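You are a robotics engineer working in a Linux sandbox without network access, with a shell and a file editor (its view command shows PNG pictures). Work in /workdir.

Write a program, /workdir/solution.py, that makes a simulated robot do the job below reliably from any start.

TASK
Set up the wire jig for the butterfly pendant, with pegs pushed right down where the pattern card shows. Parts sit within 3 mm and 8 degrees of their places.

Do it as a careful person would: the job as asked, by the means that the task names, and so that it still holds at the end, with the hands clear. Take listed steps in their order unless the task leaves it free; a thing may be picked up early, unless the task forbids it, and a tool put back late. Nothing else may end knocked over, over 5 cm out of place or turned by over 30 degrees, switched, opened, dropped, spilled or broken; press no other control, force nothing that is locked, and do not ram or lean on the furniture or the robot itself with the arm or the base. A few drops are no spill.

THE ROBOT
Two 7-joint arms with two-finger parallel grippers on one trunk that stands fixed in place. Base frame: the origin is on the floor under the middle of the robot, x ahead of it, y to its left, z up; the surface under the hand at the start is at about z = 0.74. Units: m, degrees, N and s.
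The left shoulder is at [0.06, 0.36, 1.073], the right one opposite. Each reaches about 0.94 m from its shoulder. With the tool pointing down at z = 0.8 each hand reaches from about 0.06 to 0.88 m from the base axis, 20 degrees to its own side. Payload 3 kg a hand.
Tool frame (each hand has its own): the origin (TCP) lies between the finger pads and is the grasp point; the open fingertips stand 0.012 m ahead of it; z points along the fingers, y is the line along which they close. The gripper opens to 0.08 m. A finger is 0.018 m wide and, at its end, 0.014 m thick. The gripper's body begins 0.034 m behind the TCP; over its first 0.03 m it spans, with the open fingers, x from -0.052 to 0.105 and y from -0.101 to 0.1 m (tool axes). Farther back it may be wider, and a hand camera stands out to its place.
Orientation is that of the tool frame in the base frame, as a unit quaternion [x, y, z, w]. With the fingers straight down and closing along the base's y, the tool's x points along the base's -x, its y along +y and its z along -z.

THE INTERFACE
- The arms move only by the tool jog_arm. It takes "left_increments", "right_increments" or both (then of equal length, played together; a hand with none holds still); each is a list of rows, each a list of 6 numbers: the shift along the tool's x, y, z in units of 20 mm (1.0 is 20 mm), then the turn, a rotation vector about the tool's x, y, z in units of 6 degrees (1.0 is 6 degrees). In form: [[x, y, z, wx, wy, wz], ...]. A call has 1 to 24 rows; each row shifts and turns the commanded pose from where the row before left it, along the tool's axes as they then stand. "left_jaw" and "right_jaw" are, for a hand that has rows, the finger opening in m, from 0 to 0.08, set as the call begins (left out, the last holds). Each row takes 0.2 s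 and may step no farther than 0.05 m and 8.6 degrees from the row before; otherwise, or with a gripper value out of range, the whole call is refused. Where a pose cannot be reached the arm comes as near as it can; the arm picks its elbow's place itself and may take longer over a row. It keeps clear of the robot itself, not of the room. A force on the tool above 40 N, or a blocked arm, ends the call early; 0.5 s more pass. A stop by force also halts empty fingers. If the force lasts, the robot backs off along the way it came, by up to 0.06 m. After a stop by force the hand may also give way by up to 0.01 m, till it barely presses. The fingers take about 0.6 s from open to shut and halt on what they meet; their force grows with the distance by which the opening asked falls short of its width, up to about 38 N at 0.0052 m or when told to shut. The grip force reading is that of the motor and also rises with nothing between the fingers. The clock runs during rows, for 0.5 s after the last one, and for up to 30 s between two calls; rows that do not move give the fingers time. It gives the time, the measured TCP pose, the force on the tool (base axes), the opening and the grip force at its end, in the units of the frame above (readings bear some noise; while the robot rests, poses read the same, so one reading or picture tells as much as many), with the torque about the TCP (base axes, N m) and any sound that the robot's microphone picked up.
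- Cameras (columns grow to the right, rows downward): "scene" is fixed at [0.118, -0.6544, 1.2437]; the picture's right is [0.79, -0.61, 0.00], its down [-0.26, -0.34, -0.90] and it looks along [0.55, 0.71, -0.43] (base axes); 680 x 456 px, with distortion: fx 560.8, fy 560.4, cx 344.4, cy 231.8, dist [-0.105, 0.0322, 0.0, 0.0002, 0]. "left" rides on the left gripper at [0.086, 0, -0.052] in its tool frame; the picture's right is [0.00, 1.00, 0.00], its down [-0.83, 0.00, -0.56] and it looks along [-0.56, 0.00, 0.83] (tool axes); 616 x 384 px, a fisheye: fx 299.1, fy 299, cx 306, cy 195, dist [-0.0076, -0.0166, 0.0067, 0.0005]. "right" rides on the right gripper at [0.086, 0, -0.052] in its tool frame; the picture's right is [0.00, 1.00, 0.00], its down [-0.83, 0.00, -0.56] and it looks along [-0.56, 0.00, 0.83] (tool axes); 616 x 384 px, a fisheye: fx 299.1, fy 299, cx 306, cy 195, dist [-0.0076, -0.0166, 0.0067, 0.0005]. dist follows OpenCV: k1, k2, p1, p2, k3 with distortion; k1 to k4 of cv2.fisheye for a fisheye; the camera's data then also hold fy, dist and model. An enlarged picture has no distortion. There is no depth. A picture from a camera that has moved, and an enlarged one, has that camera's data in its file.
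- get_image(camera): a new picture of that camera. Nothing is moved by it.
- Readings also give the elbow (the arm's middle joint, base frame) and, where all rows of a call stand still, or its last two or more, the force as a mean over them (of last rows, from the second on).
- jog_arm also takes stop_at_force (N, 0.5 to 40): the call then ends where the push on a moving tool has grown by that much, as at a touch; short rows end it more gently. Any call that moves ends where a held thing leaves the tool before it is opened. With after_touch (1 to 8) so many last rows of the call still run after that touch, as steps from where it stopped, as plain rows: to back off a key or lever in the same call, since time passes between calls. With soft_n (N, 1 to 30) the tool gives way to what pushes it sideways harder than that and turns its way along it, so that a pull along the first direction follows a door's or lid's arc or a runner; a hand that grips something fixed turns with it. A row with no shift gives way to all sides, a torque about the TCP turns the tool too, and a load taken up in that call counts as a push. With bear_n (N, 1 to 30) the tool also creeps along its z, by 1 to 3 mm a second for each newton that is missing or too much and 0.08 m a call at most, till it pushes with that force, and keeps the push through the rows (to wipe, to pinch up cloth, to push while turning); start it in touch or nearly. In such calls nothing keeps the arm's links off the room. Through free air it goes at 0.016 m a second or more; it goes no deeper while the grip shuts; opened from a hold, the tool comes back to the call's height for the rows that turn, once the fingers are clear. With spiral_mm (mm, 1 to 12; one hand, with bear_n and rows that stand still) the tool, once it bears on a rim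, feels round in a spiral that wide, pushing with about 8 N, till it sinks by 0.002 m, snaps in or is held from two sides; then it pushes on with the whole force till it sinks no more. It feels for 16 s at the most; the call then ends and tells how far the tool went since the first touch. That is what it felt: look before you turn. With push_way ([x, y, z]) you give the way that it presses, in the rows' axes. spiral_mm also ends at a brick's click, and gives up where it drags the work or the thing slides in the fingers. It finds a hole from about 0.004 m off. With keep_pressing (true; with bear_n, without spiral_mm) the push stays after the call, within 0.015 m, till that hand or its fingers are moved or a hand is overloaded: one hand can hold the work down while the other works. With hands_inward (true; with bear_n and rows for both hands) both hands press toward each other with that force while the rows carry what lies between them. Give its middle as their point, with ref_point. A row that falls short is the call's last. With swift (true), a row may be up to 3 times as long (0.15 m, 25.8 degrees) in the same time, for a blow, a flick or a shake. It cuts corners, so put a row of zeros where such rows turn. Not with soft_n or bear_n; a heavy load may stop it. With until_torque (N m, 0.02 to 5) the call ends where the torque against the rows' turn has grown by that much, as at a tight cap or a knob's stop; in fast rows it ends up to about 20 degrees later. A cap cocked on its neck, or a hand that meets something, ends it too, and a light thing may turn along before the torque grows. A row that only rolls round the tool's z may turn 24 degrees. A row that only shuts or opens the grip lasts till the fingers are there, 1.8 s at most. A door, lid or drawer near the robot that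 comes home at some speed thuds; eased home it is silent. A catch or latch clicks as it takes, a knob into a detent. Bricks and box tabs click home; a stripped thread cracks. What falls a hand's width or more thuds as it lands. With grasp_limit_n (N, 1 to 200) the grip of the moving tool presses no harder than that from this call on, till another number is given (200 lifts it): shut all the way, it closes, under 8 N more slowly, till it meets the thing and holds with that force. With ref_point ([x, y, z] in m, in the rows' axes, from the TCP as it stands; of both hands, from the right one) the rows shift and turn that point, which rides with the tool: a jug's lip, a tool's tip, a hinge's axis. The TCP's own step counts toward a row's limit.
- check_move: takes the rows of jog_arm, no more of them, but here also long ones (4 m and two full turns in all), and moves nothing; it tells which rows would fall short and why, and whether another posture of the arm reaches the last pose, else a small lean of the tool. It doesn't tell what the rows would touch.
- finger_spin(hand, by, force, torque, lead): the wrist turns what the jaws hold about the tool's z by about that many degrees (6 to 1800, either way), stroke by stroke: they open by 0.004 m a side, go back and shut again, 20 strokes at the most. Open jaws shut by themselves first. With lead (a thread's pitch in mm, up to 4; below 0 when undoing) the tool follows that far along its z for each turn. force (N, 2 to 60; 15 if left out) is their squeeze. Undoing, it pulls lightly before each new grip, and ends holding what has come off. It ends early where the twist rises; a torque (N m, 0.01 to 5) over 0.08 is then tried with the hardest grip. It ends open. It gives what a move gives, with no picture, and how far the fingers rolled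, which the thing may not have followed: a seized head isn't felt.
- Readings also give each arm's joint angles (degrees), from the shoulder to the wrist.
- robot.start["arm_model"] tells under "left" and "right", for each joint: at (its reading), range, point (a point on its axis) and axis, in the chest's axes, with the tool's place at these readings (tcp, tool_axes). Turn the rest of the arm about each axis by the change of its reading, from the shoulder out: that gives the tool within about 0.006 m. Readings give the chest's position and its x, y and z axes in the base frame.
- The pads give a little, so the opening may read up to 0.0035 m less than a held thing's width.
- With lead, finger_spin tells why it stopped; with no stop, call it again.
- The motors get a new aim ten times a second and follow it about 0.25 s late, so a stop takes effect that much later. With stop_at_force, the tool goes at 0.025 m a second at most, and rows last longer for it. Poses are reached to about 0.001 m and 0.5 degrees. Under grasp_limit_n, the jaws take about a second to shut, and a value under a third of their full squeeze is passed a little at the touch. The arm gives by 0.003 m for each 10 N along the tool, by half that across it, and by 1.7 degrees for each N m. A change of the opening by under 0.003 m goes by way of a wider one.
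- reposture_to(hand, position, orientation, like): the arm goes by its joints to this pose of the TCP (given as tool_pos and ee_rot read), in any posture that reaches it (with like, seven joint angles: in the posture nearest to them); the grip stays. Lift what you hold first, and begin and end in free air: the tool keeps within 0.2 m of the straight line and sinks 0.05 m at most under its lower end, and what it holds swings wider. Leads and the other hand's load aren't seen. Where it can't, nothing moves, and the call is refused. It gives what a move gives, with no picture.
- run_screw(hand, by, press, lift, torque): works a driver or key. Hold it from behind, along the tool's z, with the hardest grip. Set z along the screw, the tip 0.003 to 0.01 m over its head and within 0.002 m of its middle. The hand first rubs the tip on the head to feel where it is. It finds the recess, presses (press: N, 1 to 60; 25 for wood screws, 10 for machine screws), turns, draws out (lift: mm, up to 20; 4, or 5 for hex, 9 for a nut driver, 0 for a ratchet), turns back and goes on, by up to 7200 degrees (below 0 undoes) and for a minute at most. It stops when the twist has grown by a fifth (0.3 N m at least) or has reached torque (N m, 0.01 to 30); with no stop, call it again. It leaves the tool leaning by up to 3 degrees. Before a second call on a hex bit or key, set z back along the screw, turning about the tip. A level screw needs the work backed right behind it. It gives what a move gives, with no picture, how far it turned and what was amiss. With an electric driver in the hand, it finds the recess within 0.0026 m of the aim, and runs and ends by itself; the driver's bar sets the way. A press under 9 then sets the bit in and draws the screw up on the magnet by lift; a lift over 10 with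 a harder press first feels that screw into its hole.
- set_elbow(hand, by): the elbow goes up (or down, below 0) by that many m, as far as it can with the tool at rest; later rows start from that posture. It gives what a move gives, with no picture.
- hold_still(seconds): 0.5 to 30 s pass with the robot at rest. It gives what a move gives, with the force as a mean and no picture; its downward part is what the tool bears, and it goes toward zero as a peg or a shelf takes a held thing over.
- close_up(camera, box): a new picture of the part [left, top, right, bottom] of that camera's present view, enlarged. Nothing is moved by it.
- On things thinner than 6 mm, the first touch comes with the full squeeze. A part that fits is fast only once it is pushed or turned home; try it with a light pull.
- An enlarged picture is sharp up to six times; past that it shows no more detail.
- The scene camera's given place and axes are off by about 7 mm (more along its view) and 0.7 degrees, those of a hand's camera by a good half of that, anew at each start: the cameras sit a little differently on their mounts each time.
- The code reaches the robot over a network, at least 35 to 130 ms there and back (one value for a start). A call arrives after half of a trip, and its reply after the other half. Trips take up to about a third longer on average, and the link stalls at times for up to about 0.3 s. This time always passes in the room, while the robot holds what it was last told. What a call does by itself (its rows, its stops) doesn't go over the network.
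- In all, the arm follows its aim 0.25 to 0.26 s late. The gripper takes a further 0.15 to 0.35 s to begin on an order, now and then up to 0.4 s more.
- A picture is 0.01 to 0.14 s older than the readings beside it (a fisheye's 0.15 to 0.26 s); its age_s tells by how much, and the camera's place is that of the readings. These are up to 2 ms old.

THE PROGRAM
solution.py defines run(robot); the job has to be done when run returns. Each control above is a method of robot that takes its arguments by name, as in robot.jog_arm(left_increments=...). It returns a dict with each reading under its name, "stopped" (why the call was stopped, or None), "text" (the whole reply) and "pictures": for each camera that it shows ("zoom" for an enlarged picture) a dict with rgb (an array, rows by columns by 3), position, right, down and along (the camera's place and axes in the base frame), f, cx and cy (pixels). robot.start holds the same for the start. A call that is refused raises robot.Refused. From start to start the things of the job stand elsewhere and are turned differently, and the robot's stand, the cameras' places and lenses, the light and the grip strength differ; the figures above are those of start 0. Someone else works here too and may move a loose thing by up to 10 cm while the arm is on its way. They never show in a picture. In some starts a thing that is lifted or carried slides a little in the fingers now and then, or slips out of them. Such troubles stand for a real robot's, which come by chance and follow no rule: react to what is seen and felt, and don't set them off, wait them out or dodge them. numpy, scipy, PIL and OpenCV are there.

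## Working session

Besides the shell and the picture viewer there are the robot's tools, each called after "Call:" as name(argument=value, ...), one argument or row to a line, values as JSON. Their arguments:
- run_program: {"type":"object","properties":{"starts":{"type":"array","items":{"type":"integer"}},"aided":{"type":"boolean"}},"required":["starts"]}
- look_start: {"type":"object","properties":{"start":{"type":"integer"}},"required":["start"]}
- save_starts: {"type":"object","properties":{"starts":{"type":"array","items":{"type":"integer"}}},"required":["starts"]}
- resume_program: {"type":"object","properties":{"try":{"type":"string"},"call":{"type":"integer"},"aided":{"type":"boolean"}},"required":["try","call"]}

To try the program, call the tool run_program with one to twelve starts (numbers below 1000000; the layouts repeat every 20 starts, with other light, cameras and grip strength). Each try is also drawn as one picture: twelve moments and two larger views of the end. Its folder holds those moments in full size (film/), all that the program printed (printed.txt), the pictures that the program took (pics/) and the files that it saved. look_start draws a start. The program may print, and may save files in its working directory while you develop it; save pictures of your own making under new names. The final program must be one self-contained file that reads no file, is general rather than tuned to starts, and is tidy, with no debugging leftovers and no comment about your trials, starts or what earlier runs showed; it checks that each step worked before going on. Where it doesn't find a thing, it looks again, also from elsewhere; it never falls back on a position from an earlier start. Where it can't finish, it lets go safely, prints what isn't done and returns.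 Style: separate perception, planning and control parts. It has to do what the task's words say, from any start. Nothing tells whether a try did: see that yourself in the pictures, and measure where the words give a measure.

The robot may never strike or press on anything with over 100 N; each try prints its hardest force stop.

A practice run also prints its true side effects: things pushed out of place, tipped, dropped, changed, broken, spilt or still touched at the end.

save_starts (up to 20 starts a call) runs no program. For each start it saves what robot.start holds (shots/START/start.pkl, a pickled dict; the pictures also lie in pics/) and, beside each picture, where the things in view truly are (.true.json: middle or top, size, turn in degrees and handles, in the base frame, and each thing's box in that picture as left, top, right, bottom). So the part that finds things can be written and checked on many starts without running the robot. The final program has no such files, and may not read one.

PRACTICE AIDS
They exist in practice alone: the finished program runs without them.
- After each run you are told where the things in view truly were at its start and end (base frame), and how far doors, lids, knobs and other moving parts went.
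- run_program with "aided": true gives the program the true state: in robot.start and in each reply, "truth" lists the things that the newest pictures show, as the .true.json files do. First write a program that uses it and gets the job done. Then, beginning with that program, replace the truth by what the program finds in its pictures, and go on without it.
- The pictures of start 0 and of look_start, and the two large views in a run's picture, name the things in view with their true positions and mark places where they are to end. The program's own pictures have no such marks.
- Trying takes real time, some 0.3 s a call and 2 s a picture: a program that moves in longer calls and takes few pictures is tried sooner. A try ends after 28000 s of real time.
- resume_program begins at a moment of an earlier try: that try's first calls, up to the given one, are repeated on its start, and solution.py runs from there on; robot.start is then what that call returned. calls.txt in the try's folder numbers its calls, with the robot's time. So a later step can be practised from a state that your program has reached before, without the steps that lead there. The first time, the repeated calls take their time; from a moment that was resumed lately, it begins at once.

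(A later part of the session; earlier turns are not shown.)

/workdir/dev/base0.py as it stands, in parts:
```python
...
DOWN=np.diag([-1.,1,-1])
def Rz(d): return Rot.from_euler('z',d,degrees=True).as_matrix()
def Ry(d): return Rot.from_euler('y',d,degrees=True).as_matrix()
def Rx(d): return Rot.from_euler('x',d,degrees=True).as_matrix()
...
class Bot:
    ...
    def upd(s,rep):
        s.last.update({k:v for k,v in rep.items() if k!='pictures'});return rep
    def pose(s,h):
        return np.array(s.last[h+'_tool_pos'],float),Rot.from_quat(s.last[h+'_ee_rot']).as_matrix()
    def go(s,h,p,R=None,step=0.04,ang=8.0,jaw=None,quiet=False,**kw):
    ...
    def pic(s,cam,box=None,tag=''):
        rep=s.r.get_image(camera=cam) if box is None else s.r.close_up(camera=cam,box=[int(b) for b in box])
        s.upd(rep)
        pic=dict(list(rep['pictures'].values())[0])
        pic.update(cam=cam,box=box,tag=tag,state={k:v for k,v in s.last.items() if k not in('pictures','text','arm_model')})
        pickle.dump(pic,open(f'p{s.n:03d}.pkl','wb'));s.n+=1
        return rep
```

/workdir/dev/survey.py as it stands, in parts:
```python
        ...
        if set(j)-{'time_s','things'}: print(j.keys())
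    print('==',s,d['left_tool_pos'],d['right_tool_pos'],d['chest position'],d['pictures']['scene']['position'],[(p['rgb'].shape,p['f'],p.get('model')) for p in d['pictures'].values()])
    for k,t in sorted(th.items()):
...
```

View /workdir/runs/003_start0/film.png

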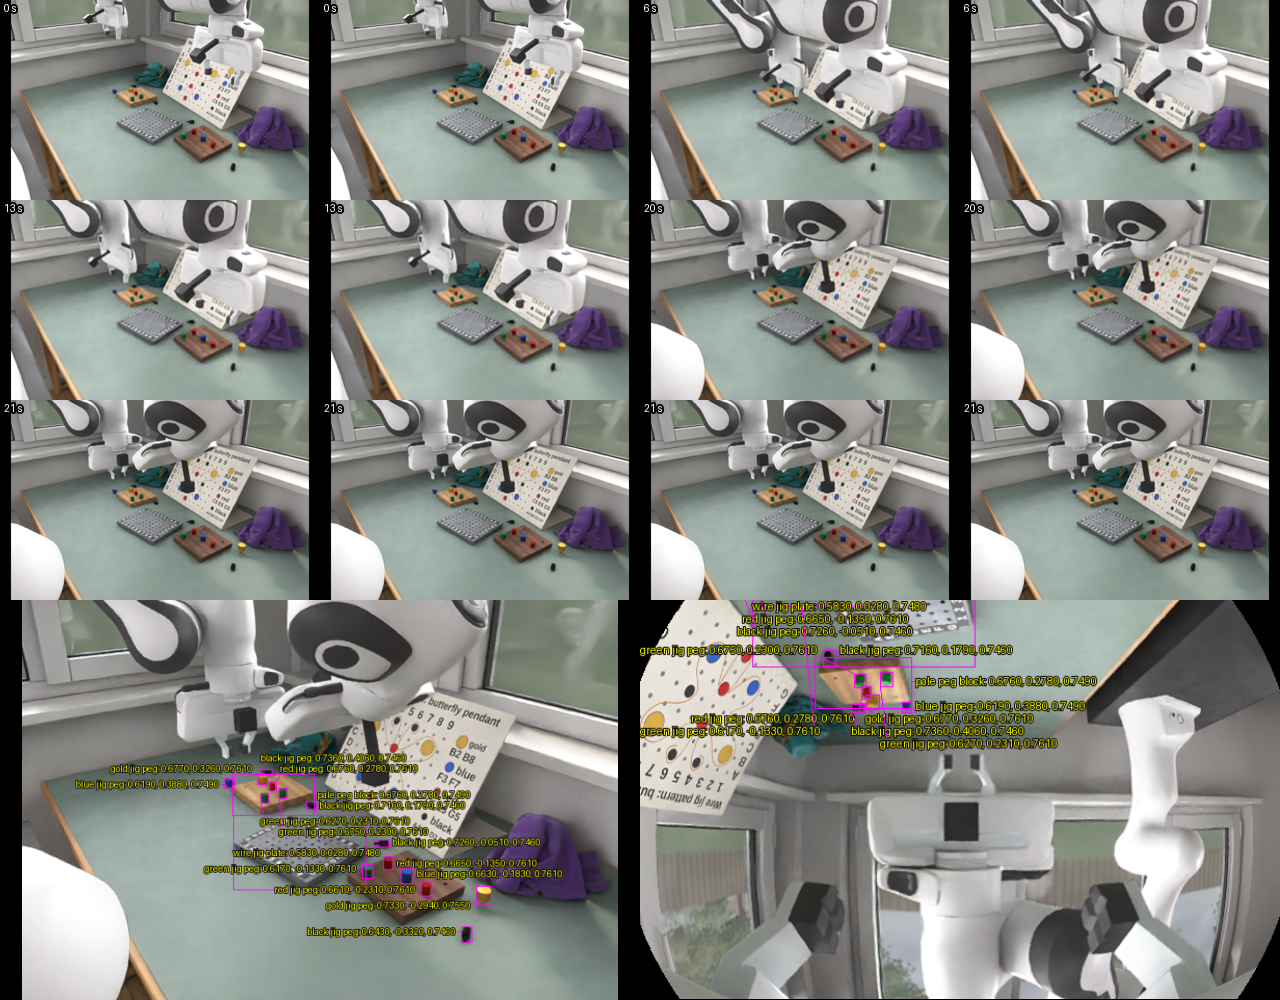

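```bash
cd /workdir; cat > dev/m.py <<'E'
import sys,cv2,numpy as np
# usage: m.py out cols size files...
out,cols,size=sys.argv[1],int(sys.argv[2]),int(sys.argv[3])
ims=[]
for f in sys.argv[4:]:
    im=cv2.imread(f);s=size/im.shape[1];im=cv2.resize(im,None,fx=s,fy=s,interpolation=cv2.INTER_AREA if s<1 else cv2.INTER_CUBIC)
    cv2.putText(im,f.split('/')[-1],(4,14),0,0.45,(0,255,255),1);ims.append(im)
rows=[]
for i in range(0,len(ims),cols):
    r=ims[i:i+cols];h=max(m.shape[0] for m in r);c=np.zeros((h,size*cols,3),np.uint8)
    for j,m in enumerate(r):c[:m.shape[0],j*size:j*size+m.shape[1]]=m[:,:size]
    rows.append(c)
cv2.imwrite(out,np.vstack(rows))
E
cd runs/003_start0/pics; python3 ../../../dev/m.py /workdir/dev/v1.png 3 616 003_left.png 009_left.png 012_left.png 004_zoom.png 010_zoom.png 013_zoom.png;  python3 ../../../dev/m.py /workdir/dev/v2.png 3 616 017_left.png 021_right.png 025_right.png 018_zoom.png 022_zoom.png 026_zoom.png
```

```text
(no output)
```

View /workdir/dev/v1.png

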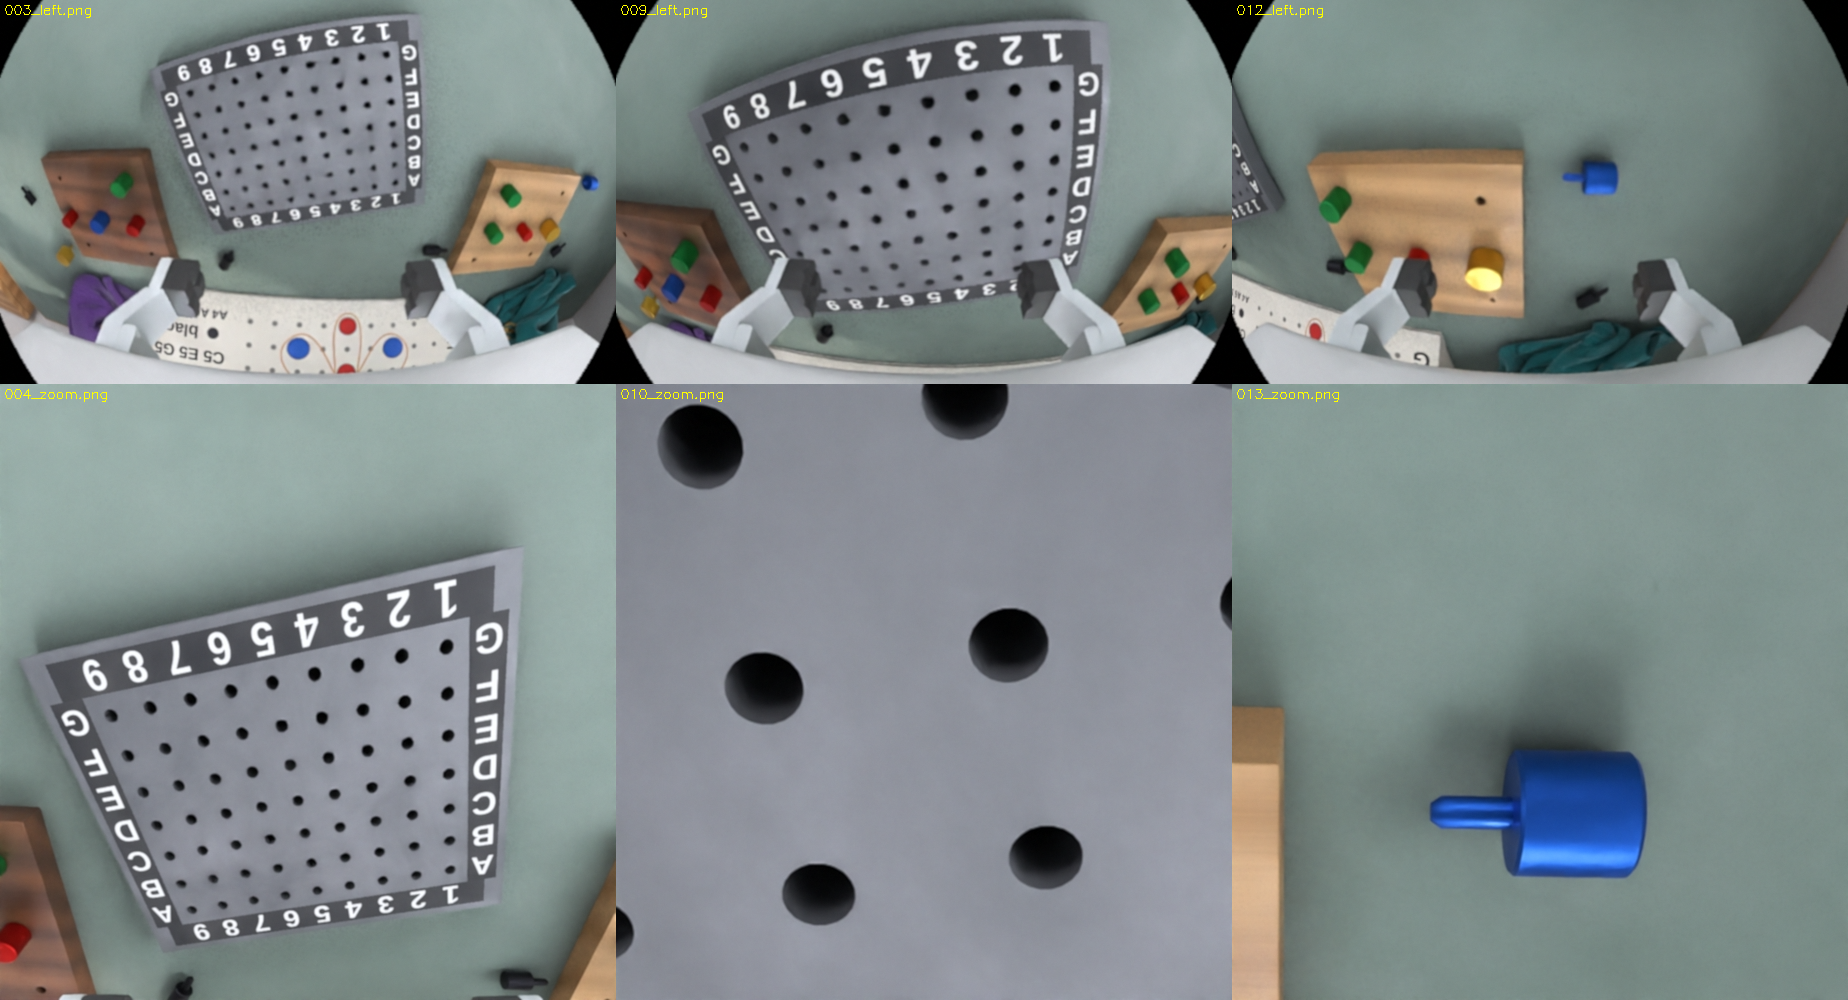

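View /workdir/dev/v2.png

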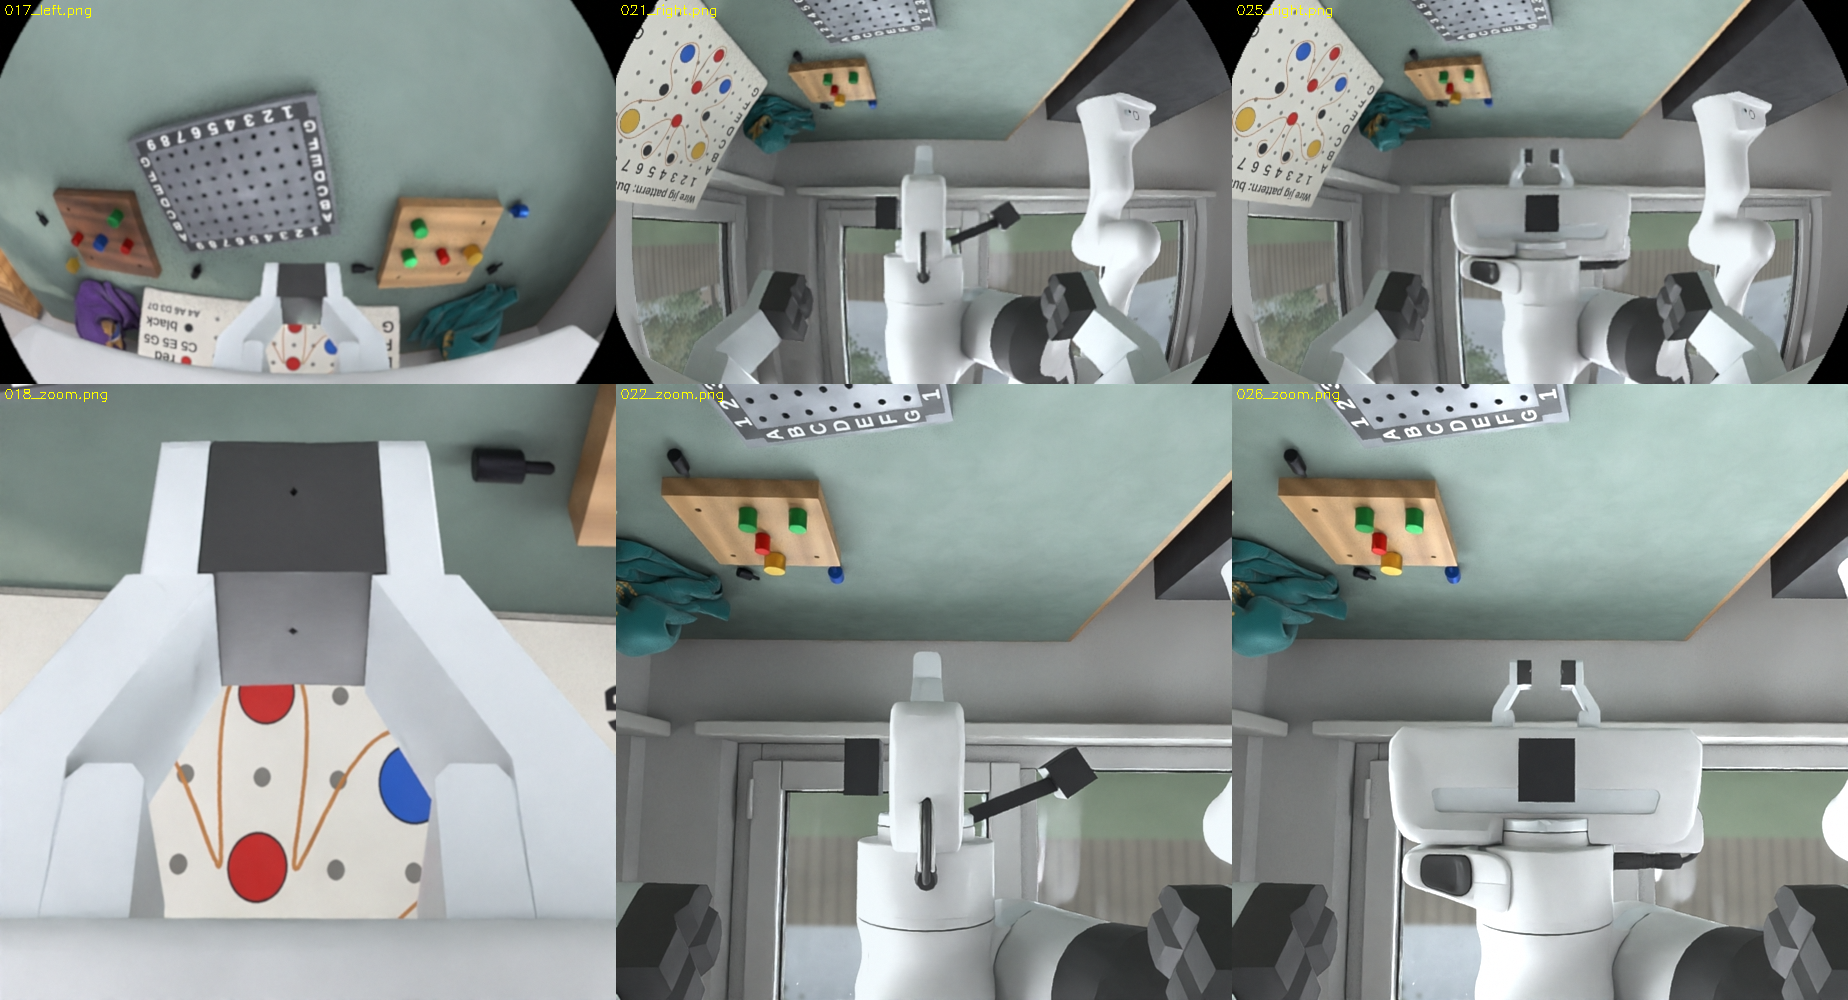

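```bash
cd /workdir; cat > dev/geo.py <<'E'
import pickle,numpy as np,cv2
from scipy.spatial.transform import Rotation as Rot
def ld(i): return pickle.load(open(f'runs/003_start0/p{i:03d}.pkl','rb'))
def ortho(p,o,ex,ey,w,h,s):
    X,Y=np.meshgrid((np.arange(w)-w/2)*s,(np.arange(h)-h/2)*s)
    P=o+X[...,None]*ex+Y[...,None]*ey-p['position']
    z=P@p['along'];u=P@p['right']/z*p['f']+p['cx'];v=P@p['down']/z*p['f']+p['cy']
    return cv2.remap(p['rgb'][...,::-1].copy(),u.astype('f4'),v.astype('f4'),cv2.INTER_CUBIC)
out=[]
for i,ax in ((9,0),(11,1)):
    p=ld(i);st=p['state'];o=np.array(st['left_tool_pos']);R=Rot.from_quat(st['left_ee_rot']).as_matrix()
    im=ortho(p,o-R[:,2]*0.08,R[:,ax],R[:,2],900,750,1/3000)
    for k in range(-14,15,2):
        cv2.line(im,(450+30*k,0),(450+30*k,750),(0,0,255) if k==0 else (0,160,0),1);cv2.putText(im,str(k*10),(450+30*k,12),0,.4,(0,0,255))
    for k in range(-20,4,2):
        y=375+240+30*k;cv2.line(im,(0,y),(900,y),(0,0,255) if k==0 else (0,160,0),1);cv2.putText(im,str(k*10),(0,y),0,.4,(0,0,255))
    out.append(im)
cv2.imwrite('dev/v1.png',np.hstack(out))
for i in range(12):
    p=ld(i);st=p['state'];h=p['cam'];o=np.array(st[h+'_tool_pos']);R=Rot.from_quat(st[h+'_ee_rot']).as_matrix()
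    print(h,p['box'],p['rgb'].shape,p['f'],p['cx'],p['cy'],np.round(R.T@(p['position']-o)*1e3,2),np.round(R.T@p['right'],4),np.round(R.T@p['along'],4))
p=ld(1)
a=np.radians(-79);ex=np.array([np.cos(a),np.sin(a),0]);ey=np.array([np.sin(a),-np.cos(a),0])
cv2.imwrite('dev/v2.png',ortho(p,np.array([0.583,0.028,0.756]),ex,ey,1100,900,1/5000))
E
python3 dev/geo.py
```

```text
left None (384, 616, 3) 299.1 306.0 195.0 [ 86.6  -0.3 -51.9] [-1.e-03  1.e+00 -3.e-04] [-5.636e-01 -3.000e-04  8.261e-01]
left [156, 0, 456, 200] (616, 616, 3) 460.5 307.8 503.9 [ 86.6  -0.3 -51.9] [-1.e-03  1.e+00 -4.e-04] [-5.636e-01 -3.000e-04  8.261e-01]
left None (384, 616, 3) 299.1 306.0 195.0 [ 8.69e+01 -7.00e-02 -5.14e+01] [ 0.e+00  1.e+00 -2.e-04] [-5.634e-01  2.000e-04  8.262e-01]
left [256, 100, 356, 200] (616, 616, 3) 1758.6 307.8 585.1 [ 8.70e+01 -7.00e-02 -5.12e+01] [ 4.e-04  1.e+00 -1.e-04] [-5.634e-01  3.000e-04  8.262e-01]
left None (384, 616, 3) 299.1 306.0 195.0 [ 8.66e+01 -8.00e-02 -5.18e+01] [ 0.e+00  1.e+00 -6.e-04] [-5.640e-01  5.000e-04  8.258e-01]
left [280, 100, 430, 200] (616, 616, 3) 1121.9 101.1 495.0 [ 86.7    0.22 -51.7 ] [ 0.0012  1.     -0.0013] [-0.5639  0.0017  0.8258]
left None (384, 616, 3) 299.1 306.0 195.0 [ 86.5   -0.2  -52.07] [-7.e-04  1.e+00  1.e-04] [-5.627e-01 -6.000e-04  8.266e-01]
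left [231, 270, 381, 370] (616, 616, 3) 1050.9 307.8 -186.6 [ 86.5   -0.2  -52.07] [-7.e-04  1.e+00  1.e-04] [-5.626e-01 -6.000e-04  8.266e-01]
right None (384, 616, 3) 299.1 306.0 195.0 [ 8.709e+01  1.000e-02 -5.186e+01] [-7.e-04  1.e+00  1.e-04] [-5.634e-01 -5.000e-04  8.262e-01]
right [156, 50, 456, 300] (616, 616, 3) 506.1 307.8 354.1 [ 87.24   0.11 -51.73] [-1.5e-03  1.0e+00 -2.0e-04] [-5.635e-01 -7.000e-04  8.261e-01]
right None (384, 616, 3) 299.1 306.0 195.0 [ 86.73   0.53 -52.5 ] [0.0013 1.     0.0024] [-0.562  -0.0012  0.8272]
right [156, 50, 456, 300] (616, 616, 3) 506.1 307.8 354.1 [ 86.8    0.53 -52.58] [0.0014 1.     0.0024] [-0.562  -0.0012  0.8272]
```

View /workdir/dev/v1.png

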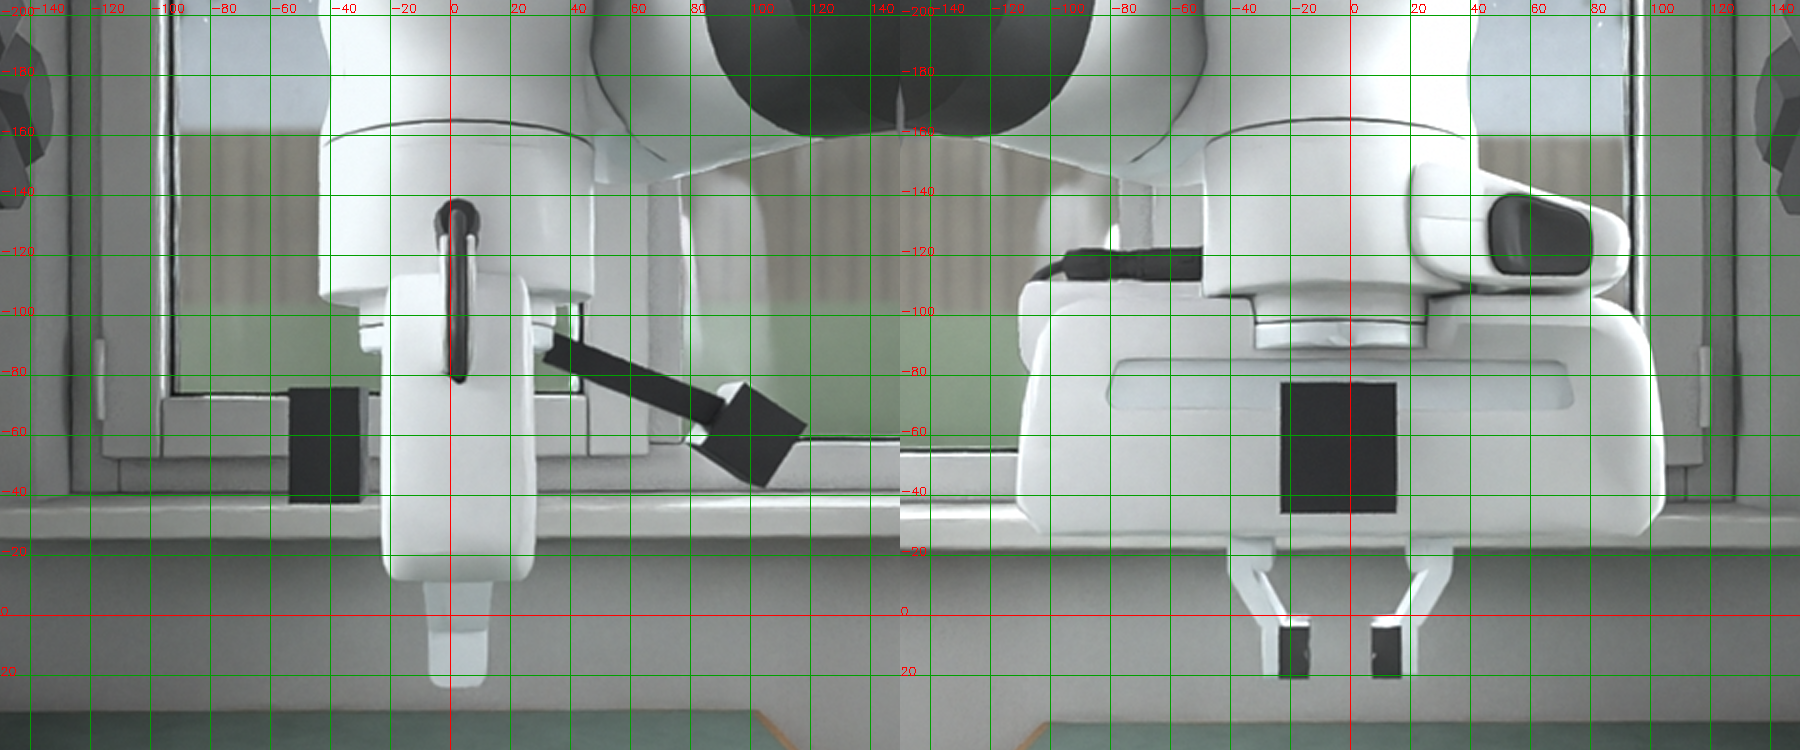

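View /workdir/dev/v2.png

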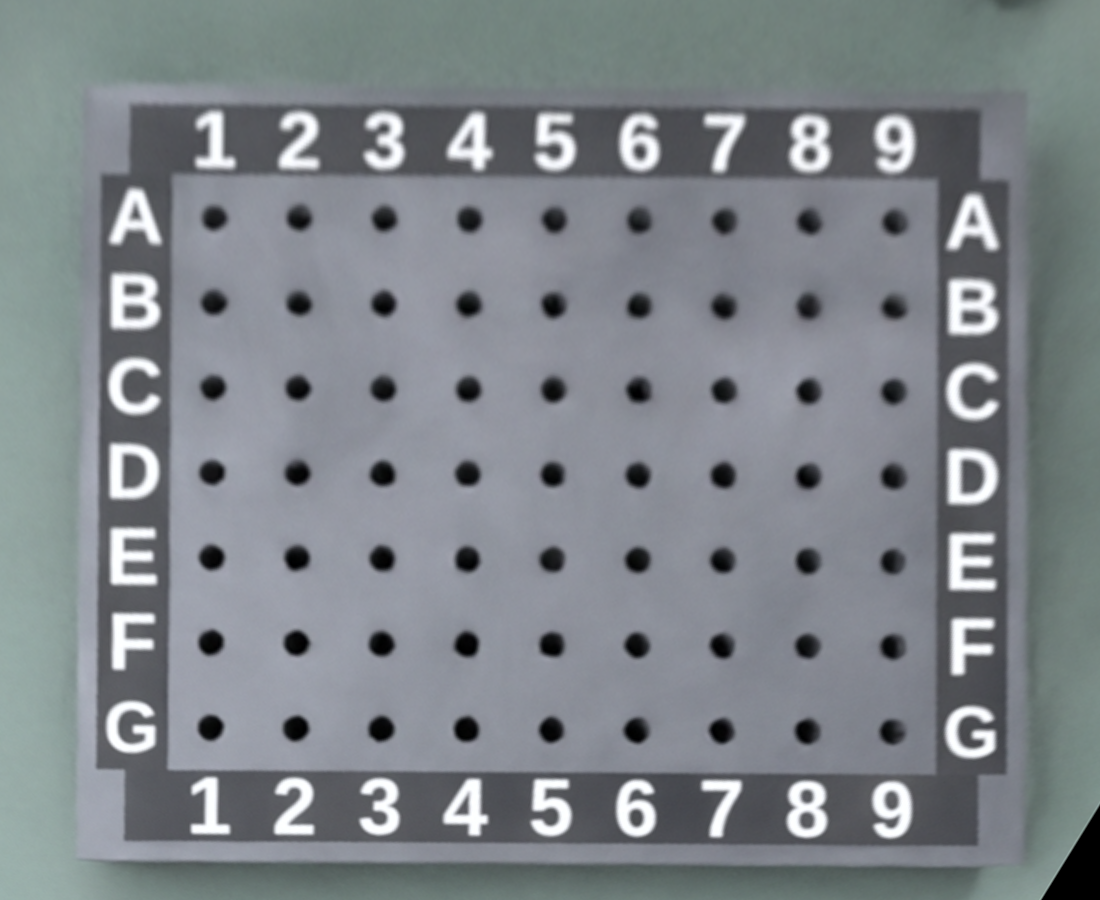

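```bash
cd /workdir; python3 - <<'E'
import pickle,numpy as np
from scipy.spatial.transform import Rotation as Rot
np.set_printoptions(suppress=True,linewidth=200)
for s in range(0,20,3):
    d=pickle.load(open(f'shots/{s}/start.pkl','rb'))
    for h in('left','right'):
        p=d['pictures'][h];o=np.array(d[h+'_tool_pos']);R=np.array(d['arm_model'][h]['tool_axes']).T
        print(s,h,np.round(R.T@(p['position']-o)*1e3,2),np.round(R.T@p['right'],4),np.round(R.T@p['along'],4),p['f'],p['fy'],p['cx'],p['cy'],p['dist'],d['arm_model'][h]['point'][0])
E
cat dev/base0.py > solution.py; cat >> solution.py <<'E'
def run(robot):
    b=Bot(robot)
    pl=[t for t in robot.start['truth'] if 'plate' in t['name']][0]
    c=np.array(pl['centre'])+[0,0,0.008]
    b.go('right',[0.45,-0.4,1.0],DOWN)
    tgt=np.array([0.5,0.1,0.9])
    b.go('left',tgt,DOWN)
    def show(t): print(t,b.last['time'],np.round((b.pose('left')[0]-tgt)*1e3,1),b.last['left_ee_rot'],b.last['left_ft_force'])
    for i in range(4):
        b.upd(robot.hold_still(seconds=0.5));show('hold')
    for i in range(4):
        b.upd(robot.jog_arm(left_increments=[[0]*6]));show('zero')
    for ax in range(3):
      for sg in (1,-1):
        for i in range(5):
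            r=[0.]*6;r[ax]=sg*0.015
            b.upd(robot.jog_arm(left_increments=[r]));show(f'step {ax} {sg*0.3}')
    cam=np.array([0.0865,0,-0.052]);al=np.array([-np.sin(np.radians(22)),0,np.cos(np.radians(22))])
    for h,sg in(('left',1),('right',-1)):
        for yaw,pitch,roll,d in((0,0,0,.25),(-60,0,0,.22),(-60,20,0,.2),(0,25,0,.2),(0,15,20,.2),(0,15,-20,.2),(60,20,0,.2),(50,-10,0,.22),(0,-15,0,.2),(0,0,0,.15)):
            R=Rz(yaw)@Rx(roll)@Ry(pitch)@DOWN
            p=c-R@(cam+al*d)
            b.go(h,p,R,jaw=0.08)
            b.upd(robot.hold_still(seconds=1.0))
            b.pic(h)
            b.pic(h,[146,0,466,300])
        b.go(h,[0.45,sg*0.4,1.0],DOWN,jaw=0)
        b.upd(robot.hold_still(seconds=1.0))
        b.pic(h,[231,250,381,380])
E
```

```text
0 left [ 86.59  -0.3  -52.21] [-0.0011  1.     -0.0004] [-0.5634 -0.0003  0.8262] 299.1 299.0 306.0 195.0 [-0.0076 -0.0166  0.0067  0.0005] [0.06, 0.36, 0.0]
0 right [ 86.79  -0.49 -51.91] [-0.0009  1.     -0.0006] [-0.5636 -0.0001  0.8261] 299.1 299.0 306.0 195.0 [-0.0076 -0.0166  0.0067  0.0005] [0.06, -0.36, 0.0]
3 left [ 86.4   -0.37 -51.9 ] [-0.0001  1.     -0.0008] [-0.5629  0.0007  0.8265] 299.1 299.0 306.0 195.0 [-0.0076 -0.0166  0.0067  0.0005] [0.06, 0.36, 0.0]
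3 right [ 86.3   -0.97 -51.9 ] [-0.0001  1.     -0.0012] [-0.5628  0.001   0.8266] 299.1 299.0 306.0 195.0 [-0.0076 -0.0166  0.0067  0.0005] [0.06, -0.36, 0.0]
6 left [ 86.61   0.03 -51.99] [ 0.0007  1.     -0.0005] [-0.5617  0.0008  0.8273] 299.1 299.0 306.0 195.0 [-0.0076 -0.0166  0.0067  0.0005] [0.06, 0.36, 0.0]
6 right [ 87.2   -0.57 -52.  ] [ 0.0005  1.     -0.0001] [-0.5616  0.0004  0.8274] 299.1 299.0 306.0 195.0 [-0.0076 -0.0166  0.0067  0.0005] [0.06, -0.36, 0.0]
9 left [ 86.31   0.1  -51.79] [-0.0007  1.     -0.    ] [-0.5614 -0.0005  0.8275] 299.1 299.0 306.0 195.0 [-0.0076 -0.0166  0.0067  0.0005] [0.06, 0.36, 0.0]
9 right [ 86.61   0.33 -51.69] [-0.0012  1.     -0.0001] [-0.5615 -0.0006  0.8275] 299.1 299.0 306.0 195.0 [-0.0076 -0.0166  0.0067  0.0005] [0.06, -0.36, 0.0]
12 left [ 86.4   -0.26 -51.9 ] [-0.0006  1.     -0.0015] [-0.5636  0.001   0.826 ] 299.1 299.0 306.0 195.0 [-0.0076 -0.0166  0.0067  0.0005] [0.06, 0.36, 0.0]
12 right [ 86.71   0.03 -52.09] [-0.0008  1.     -0.0012] [-0.5636  0.0007  0.826 ] 299.1 299.0 306.0 195.0 [-0.0076 -0.0166  0.0067  0.0005] [0.06, -0.36, 0.0]
15 left [ 89.21  -0.26 -49.69] [0.0012 1.     0.0013] [-0.5624 -0.0003  0.8268] 299.1 299.0 306.0 195.0 [-0.0076 -0.0166  0.0067  0.0005] [0.06, 0.36, 0.0]
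15 right [ 85.5   -0.27 -52.  ] [0.0012 1.     0.0012] [-0.5621 -0.0004  0.827 ] 299.1 299.0 306.0 195.0 [-0.0076 -0.0166  0.0067  0.0005] [0.06, -0.36, 0.0]
18 left [ 86.21  -0.27 -51.89] [0.0008 1.     0.0006] [-0.5621 -0.0001  0.8271] 299.1 299.0 306.0 195.0 [-0.0076 -0.0166  0.0067  0.0005] [0.06, 0.36, 0.0]
18 right [ 85.7   -0.57 -52.  ] [0.0001 1.     0.0005] [-0.5619 -0.0003  0.8272] 299.1 299.0 306.0 195.0 [-0.0076 -0.0166  0.0067  0.0005] [0.06, -0.36, 0.0]
```

Call:
run_program(
  starts=[11],
  aided=true,
)

```text
start 11: the program ran to its end; ended at 118 s after 126 calls; force stops 0; side effects: none; picture: runs/004_start11/film.png
truly, at the start (base frame, m): wire jig plate middle [0.555, 0.08, 0.748], turned -172.0 degrees; blue jig peg middle [0.651, 0.474, 0.755], turned -113.0 degrees; gold jig peg middle [0.556, 0.307, 0.755], turned -174.0 degrees; red jig peg middle [0.66, 0.292, 0.761], turned 91.0 degrees; black jig peg middle [0.786, 0.369, 0.746], turned 58.0 degrees; black jig peg middle [0.753, 0.106, 0.746], turned -76.0 degrees; black jig peg middle [0.507, -0.179, 0.746], turned -150.0 degrees; red jig peg middle [0.635, -0.068, 0.755], turned -168.0 degrees; blue jig peg middle [0.67, -0.19, 0.761], turned 90.0 degrees; red jig peg middle [0.67, -0.238, 0.761], turned 90.0 degrees; black jig peg middle [0.773, -0.148, 0.746], turned 85.0 degrees; gold jig peg middle [0.746, -0.287, 0.755], turned 129.0 degrees; green jig peg middle [0.622, -0.142, 0.761], turned 90.0 degrees; dark peg block middle [0.67, -0.19, 0.749], turned -90.0 degrees; green jig peg middle [0.613, 0.243, 0.761], turned 91.0 degrees; green jig peg middle [0.661, 0.244, 0.761], turned 91.0 degrees
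truly, at the end (base frame, m): wire jig plate middle [0.555, 0.08, 0.748], turned -172.0 degrees; blue jig peg middle [0.651, 0.474, 0.755], turned -113.0 degrees; gold jig peg middle [0.556, 0.307, 0.755], turned -174.0 degrees; red jig peg middle [0.66, 0.292, 0.761], turned 91.0 degrees; black jig peg middle [0.786, 0.369, 0.746], turned 58.0 degrees; black jig peg middle [0.753, 0.106, 0.746], turned -76.0 degrees; black jig peg middle [0.507, -0.179, 0.746], turned -150.0 degrees; red jig peg middle [0.635, -0.068, 0.755], turned -168.0 degrees; blue jig peg middle [0.67, -0.19, 0.761], turned 90.0 degrees; red jig peg middle [0.67, -0.238, 0.761], turned 90.0 degrees; black jig peg middle [0.773, -0.148, 0.746], turned 85.0 degrees; gold jig peg middle [0.746, -0.287, 0.755], turned 129.0 degrees; green jig peg middle [0.613, 0.243, 0.761], turned 91.0 degrees; pale peg block middle [0.66, 0.292, 0.749], turned -89.0 degrees; green jig peg middle [0.661, 0.244, 0.761], turned 91.0 degrees; green jig peg middle [0.622, -0.142, 0.761], turned 90.0 degrees
[12.7, 22.3, 7.4, 119.1, 24.0, 45.0, 61.8] t 58.0
go left [0.5406 0.0629 0.9064] err mm [0.1 0.2 0.2] deg [ 0.05 -0.11  0.24] F [-1.2, -0.6, -0.8] w 0.08 0.0 q [35.0, 15.9, -1.5, 124.5, -15.2, 39.5, 95.4] t 61.4
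go left [0.5316 0.08   0.8879] err mm [-0.2  0.   0.9] deg [ 0.04 -0.06 -0.34] F [-0.2, 0.6, -0.4] w 0.08 0.1 q [27.4, 13.4, 2.6, 135.7, -24.4, 19.5, 51.9] t 65.2
go left [0.5853 0.08   0.8431] err mm [ 0.7  1.4 -0.9] deg [-0.23  0.23  0.11] F [-0.3, -0.1, 1.1] w 0.08 0.0 q [17.9, 27.9, 9.9, 117.2, -7.4, 35.6, 32.9] t 68.0
go left [0.45 0.4  1.  ] err mm [ 0.1 -2.5  0.3] deg [-0.34  0.11 -0.23] F [0.4, -0.2, -0.6] w 0.0 17.3 q [-2.5, -21.6, -3.1, 152.6, -1.2, 49.1, -4.8] t 72.4
go right [0.5478 0.08   0.9358] err mm [ 3.  -1.7 -2.4] deg [-0.23  0.11  0.  ] F [-1.0, 0.3, -0.4] w 0.0799 0.1 q [25.6, 28.8, 18.4, 100.7, -11.2, 52.5, 48.7] t 77.4
go right [0.557  0.0765 0.908 ] err mm [-0.3  1.6  1.3] deg [ 0.02  0.26 -0.26] F [0.4, 0.2, 0.0] w 0.0799 0.1 q [34.7, 30.4, 7.5, 100.6, -4.7, 49.4, 104.4] t 81.6
go right [0.5833 0.0311 0.8774] err mm [-0.7  0.9  0.7] deg [-0.19 -0.62  0.03] F [0.0, 0.0, -0.4] w 0.0799 0.0 q [18.0, 32.8, 16.9, 104.8, 15.4, 43.3, 80.9] t 84.7
go right [0.6219 0.08   0.872 ] err mm [-0.6 -1.  -1.5] deg [0.05 0.43 0.22] F [-0.5, -0.6, -0.5] w 0.0799 0.1 q [23.6, 62.0, 20.7, 51.9, -3.3, 88.7, 37.5] t 88.8
go right [0.6007 0.0369 0.8743] err mm [-1.1  0.3  0.9] deg [0.22 0.05 0.02] F [0.4, 0.6, 0.9] w 0.0799 0.0 q [4.9, 41.2, 30.9, 96.8, 6.6, 50.1, 22.7] t 91.9
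go right [0.6007 0.1231 0.8743] err mm [ 0.1 -6.8 -0.3] deg [ 2.59 -0.23  0.01] F [0.2, 0.2, -0.5] w 0.0799 0.0 q [38.8, 75.9, 14.3, 22.6, -15.7, 104.7, 46.6] t 96.1
go right [0.5833 0.1289 0.8774] err mm [ 0.   1.  -0.1] deg [-0.33  0.19  0.37] F [-0.1, 0.0, 0.9] w 0.0799 0.0 q [34.8, 61.6, 20.1, 50.3, -21.9, 90.8, -8.8] t 100.1
go right [0.5406 0.0629 0.9064] err mm [0.2 0.4 0.7] deg [ 0.18 -0.28 -0.27] F [0.2, 0.8, -0.7] w 0.0799 0.0 q [16.2, 26.1, 25.6, 114.7, -17.1, 32.4, 2.5] t 103.6
go right [0.5316 0.08   0.8879] err mm [-0.  -1.1  0.5] deg [0.34 0.41 0.04] F [0.2, -0.2, -0.7] w 0.0799 0.1 q [37.3, 26.4, 6.7, 113.7, -24.9, 31.4, 63.4] t 107.6
go right [0.5853 0.08   0.8431] err mm [ 0.4  0.9 -0.7] deg [ 0.11  0.34 -0.11] F [-0.3, 0.0, 0.1] w 0.0799 0.2 q [28.5, 41.2, 13.2, 94.1, -11.7, 46.2, 46.9] t 110.5
go right [ 0.45 -0.4   1.  ] err mm [ 1.2 -1.7  2.9] deg [ 0.11 -0.34  0.11] F [-0.1, 0.6, -0.4] w 0.0 16.1 q [-2.2, -21.8, -4.0, 152.5, -1.8, 48.9, -4.9] t 115.8
```

```bash
cd /workdir; cat runs/004*/printed.txt | cut -c1-200
```

```text
go right [ 0.45 -0.4   1.  ] err mm [-1.7  0.8  1.4] deg [ 0.11 -0.23  0.11] F [1.4, -0.4, -0.1] w 0.0799 0.1 q [-2.1, -22.2, -3.8, 153.0, -1.7, 49.0, -4.6] t 2.0
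go left [0.5 0.1 0.9] err mm [1.7 0.1 2.4] deg [0.11 0.11 0.11] F [-0.2, -0.7, 0.9] w 0.08 0.1 q [15.5, 9.6, 14.8, 134.6, -4.3, 36.2, 33.6] t 3.6
hold 4.7 [1.9 0.3 2.3] [0.0, 1.0, 0.0, 0.0] [0.0, 0.0, 0.7]
hold 5.8 [1.9 0.3 2.2] [0.0, 1.0, 0.0, 0.0] [0.0, -0.1, 0.1]
hold 6.9 [1.9 0.3 2.2] [0.0, 1.0, 0.0, 0.0] [0.4, 0.8, -0.4]
hold 8.0 [1.9 0.3 2.2] [0.0, 1.0, 0.0, 0.0] [0.2, 0.2, -0.4]
zero 8.8 [1.9 0.3 2.2] [0.0, 1.0, 0.0, 0.0] [-0.6, 0.1, 0.0]
zero 9.6 [1.9 0.3 2.2] [0.0, 1.0, 0.0, 0.0] [0.1, 0.4, -0.2]
zero 10.4 [1.9 0.3 2.2] [0.0, 1.0, 0.0, 0.0] [-0.4, 0.0, -1.2]
zero 11.2 [1.9 0.3 2.2] [0.0, 1.0, 0.0, 0.0] [0.0, -0.4, -0.9]
step 0 0.3 12.0 [0.5 0.7 1.3] [0.0, 1.0, 0.0, 0.0] [-0.6, 0.5, -0.3]
step 0 0.3 12.8 [0.5 0.8 1.3] [0.0, 1.0, 0.0, 0.0] [0.8, -0.3, 0.1]
step 0 0.3 13.6 [-0.4  0.2  1.3] [0.0, 1.0, 0.0, 0.0] [-0.3, 0.1, 0.2]
step 0 0.3 14.4 [-1.3 -0.3  0.3] [0.0, 1.0, 0.0, 0.0] [0.6, 0.6, -0.9]
step 0 0.3 15.2 [-1.2 -0.3  0.4] [0.0, 1.0, 0.0, 0.0] [0.5, -0.1, -0.6]
step 0 -0.3 16.0 [-1.2 -0.3  0.4] [0.0, 1.0, 0.0, 0.0] [0.7, 0.1, -0.2]
step 0 -0.3 16.8 [-1.2 -0.3  0.4] [0.0, 1.0, 0.0, 0.0] [-0.3, 0.8, 0.0]
step 0 -0.3 17.6 [-1.2 -0.3  0.4] [0.0, 1.0, 0.0, 0.0] [0.0, -0.6, 0.2]
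step 0 -0.3 18.4 [-0.7 -1.1  0. ] [0.0, 1.0, 0.0, 0.0] [-0.9, 0.8, -0.2]
step 0 -0.3 19.2 [-0.7 -1.1  0. ] [0.0, 1.0, 0.0, 0.0] [0.4, -0.2, -0.6]
step 1 0.3 20.0 [-0.7 -1.1  0. ] [0.0, 1.0, 0.0, 0.0] [-0.4, 0.1, -0.2]
step 1 0.3 20.8 [-0.4  0.2  0.6] [0.0, 1.0, 0.0, 0.0] [0.5, -0.2, -0.2]
step 1 0.3 21.6 [-0.4  0.1  0.6] [0.0, 1.0, 0.0, 0.0] [-0.5, -0.1, 0.2]
step 1 0.3 22.4 [-0.8  1.1  0.1] [0.0, 1.0, 0.0, 0.0] [-0.1, 0.2, -0.6]
step 1 0.3 23.3 [-0.9  1.3  1.5] [0.0, 1.0, 0.0, 0.0] [0.1, 0.6, 0.0]
step 1 -0.3 24.1 [-0.9  1.1  0.3] [0.0, 1.0, 0.0, 0.0] [0.1, 0.9, -0.4]
step 1 -0.3 24.9 [-0.3  0.4  0.4] [0.0, 1.0, 0.0, 0.0] [0.0, 1.1, 0.1]
step 1 -0.3 25.7 [-0.3  0.4  0.4] [0.0, 1.0, 0.0, 0.0] [0.7, 0.8, 0.8]
step 1 -0.3 26.6 [-0.2  0.2  1.4] [0.0, 1.0, 0.0, 0.0] [0.5, 0.1, 0.5]
step 1 -0.3 27.4 [-0.2  0.2  1.3] [0.0, 1.0, 0.0, 0.0] [0.4, 0.7, 0.3]
step 2 0.3 28.2 [ 0.1 -0.7  0.3] [0.0, 1.0, 0.0, 0.0] [0.6, -1.0, 0.2]
step 2 0.3 29.0 [-1.2 -0.1  0.5] [0.0, 1.0, 0.0, 0.0] [-0.1, 0.1, 0.5]
step 2 0.3 29.8 [-0.9 -0.2 -0.8] [0.0, 1.0, 0.0, 0.0] [-0.5, -0.3, 0.3]
step 2 0.3 30.6 [-0.9 -0.2 -0.8] [0.0, 1.0, 0.0, 0.0] [-0.6, 0.1, 0.6]
step 2 0.3 31.4 [-0.4 -1.1 -1.7] [0.0, 1.0, 0.0, 0.0] [0.2, 0.0, 0.1]
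step 2 -0.3 32.3 [-0.7 -1.  -0.6] [0.0, 1.0, 0.0, 0.0] [0.0, -0.4, 0.6]
step 2 -0.3 33.1 [-0.7 -1.  -0.6] [0.0, 1.0, 0.0, 0.0] [-0.2, 0.1, 0.5]
step 2 -0.3 33.9 [-0.7 -1.  -0.6] [0.0, 1.0, 0.0, 0.0] [-0.6, 0.5, -0.3]
step 2 -0.3 34.7 [-0.6 -1.1  0.4] [0.0, 1.0, 0.0, 0.0] [-0.3, 0.0, 0.4]
step 2 -0.3 35.5 [-0.6 -1.1  0.4] [0.0, 1.0, 0.0, 0.0] [0.9, -0.3, 0.6]
go left [0.5478 0.08   0.9358] err mm [-0.4  0.5  0.3] deg [0.11 0.11 0.11] F [-0.4, -1.1, 0.1] w 0.08 0.0 q [15.6, 13.0, 14.5, 123.6, -4.6, 44.0, 33.1] t 36.5
go left [0.557  0.0765 0.908 ] err mm [ 1.9  0.9 -1. ] deg [-0.16 -0.04 -0.26] F [0.3, -0.8, 0.3] w 0.08 0.1 q [8.7, 18.3, 21.1, 122.0, -9.7, 41.1, -24.2] t 40.5
go left [0.5833 0.0311 0.8774] err mm [-0.9  1.2 -0.8] deg [ 0.12 -0.15  0.27] F [0.1, -0.9, 1.0] w 0.08 0.0 q [20.4, 36.7, 16.8, 94.2, -19.3, 70.3, -14.3] t 43.5
go left [0.6219 0.08   0.872 ] err mm [ 0.4 -1.5  1.3] deg [ 0.2   0.54 -0.16] F [-0.2, -0.3, -0.2] w 0.08 0.0 q [15.4, 41.8, 10.6, 84.9, 3.3, 77.2, 23.3] t 47.6
go left [0.6007 0.0369 0.8743] err mm [ 1.1  0.9 -0.7] deg [ 0.01 -0.34  0.21] F [0.7, -0.5, 0.5] w 0.08 0.0 q [29.2, 41.6, 5.0, 84.2, -11.2, 78.1, 41.3] t 50.6
go left [0.6007 0.1231 0.8743] err mm [-0.2  1.2  0.9] deg [-0.21  0.17 -0.04] F [-0.6, -0.4, -0.5] w 0.08 0.1 q [1.9, 28.2, 17.2, 111.5, 19.7, 52.2, 1.5] t 54.0
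go left [0.5833 0.1289 0.8774] err mm [-0.3 -1.8  0.5] deg [0.11 0.01 0.04] F [-0.6, -0.5, 0.1] w 0.08 0.1 q [12.7, 22.3, 7.4, 119.1, 24.0, 45.0, 61.8] t 58.0
go left [0.5406 0.0629 0.9064] err mm [0.1 0.2 0.2] deg [ 0.05 -0.11  0.24] F [-1.2, -0.6, -0.8] w 0.08 0.0 q [35.0, 15.9, -1.5, 124.5, -15.2, 39.5, 95.4] t 61.4
go left [0.5316 0.08   0.8879] err mm [-0.2  0.   0.9] deg [ 0.04 -0.06 -0.34] F [-0.2, 0.6, -0.4] w 0.08 0.1 q [27.4, 13.4, 2.6, 135.7, -24.4, 19.5, 51.9] t 65.2
go left [0.5853 0.08   0.8431] err mm [ 0.7  1.4 -0.9] deg [-0.23  0.23  0.11] F [-0.3, -0.1, 1.1] w 0.08 0.0 q [17.9, 27.9, 9.9, 117.2, -7.4, 35.6, 32.9] t 68.0
go left [0.45 0.4  1.  ] err mm [ 0.1 -2.5  0.3] deg [-0.34  0.11 -0.23] F [0.4, -0.2, -0.6] w 0.0 17.3 q [-2.5, -21.6, -3.1, 152.6, -1.2, 49.1, -4.8] t 72.4
go right [0.5478 0.08   0.9358] err mm [ 3.  -1.7 -2.4] deg [-0.23  0.11  0.  ] F [-1.0, 0.3, -0.4] w 0.0799 0.1 q [25.6, 28.8, 18.4, 100.7, -11.2, 52.5, 48.7] t 77.4
go right [0.557  0.0765 0.908 ] err mm [-0.3  1.6  1.3] deg [ 0.02  0.26 -0.26] F [0.4, 0.2, 0.0] w 0.0799 0.1 q [34.7, 30.4, 7.5, 100.6, -4.7, 49.4, 104.4] t 81.6
go right [0.5833 0.0311 0.8774] err mm [-0.7  0.9  0.7] deg [-0.19 -0.62  0.03] F [0.0, 0.0, -0.4] w 0.0799 0.0 q [18.0, 32.8, 16.9, 104.8, 15.4, 43.3, 80.9] t 84.7
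go right [0.6219 0.08   0.872 ] err mm [-0.6 -1.  -1.5] deg [0.05 0.43 0.22] F [-0.5, -0.6, -0.5] w 0.0799 0.1 q [23.6, 62.0, 20.7, 51.9, -3.3, 88.7, 37.5] t 88.8
go right [0.6007 0.0369 0.8743] err mm [-1.1  0.3  0.9] deg [0.22 0.05 0.02] F [0.4, 0.6, 0.9] w 0.0799 0.0 q [4.9, 41.2, 30.9, 96.8, 6.6, 50.1, 22.7] t 91.9
go right [0.6007 0.1231 0.8743] err mm [ 0.1 -6.8 -0.3] deg [ 2.59 -0.23  0.01] F [0.2, 0.2, -0.5] w 0.0799 0.0 q [38.8, 75.9, 14.3, 22.6, -15.7, 104.7, 46.6] t 96.1
go right [0.5833 0.1289 0.8774] err mm [ 0.   1.  -0.1] deg [-0.33  0.19  0.37] F [-0.1, 0.0, 0.9] w 0.0799 0.0 q [34.8, 61.6, 20.1, 50.3, -21.9, 90.8, -8.8] t 100.1
go right [0.5406 0.0629 0.9064] err mm [0.2 0.4 0.7] deg [ 0.18 -0.28 -0.27] F [0.2, 0.8, -0.7] w 0.0799 0.0 q [16.2, 26.1, 25.6, 114.7, -17.1, 32.4, 2.5] t 103.6
go right [0.5316 0.08   0.8879] err mm [-0.  -1.1  0.5] deg [0.34 0.41 0.04] F [0.2, -0.2, -0.7] w 0.0799 0.1 q [37.3, 26.4, 6.7, 113.7, -24.9, 31.4, 63.4] t 107.6
go right [0.5853 0.08   0.8431] err mm [ 0.4  0.9 -0.7] deg [ 0.11  0.34 -0.11] F [-0.3, 0.0, 0.1] w 0.0799 0.2 q [28.5, 41.2, 13.2, 94.1, -11.7, 46.2, 46.9] t 110.5
go right [ 0.45 -0.4   1.  ] err mm [ 1.2 -1.7  2.9] deg [ 0.11 -0.34  0.11] F [-0.1, 0.6, -0.4] w 0.0 16.1 q [-2.2, -21.8, -4.0, 152.5, -1.8, 48.9, -4.9] t 115.8
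```

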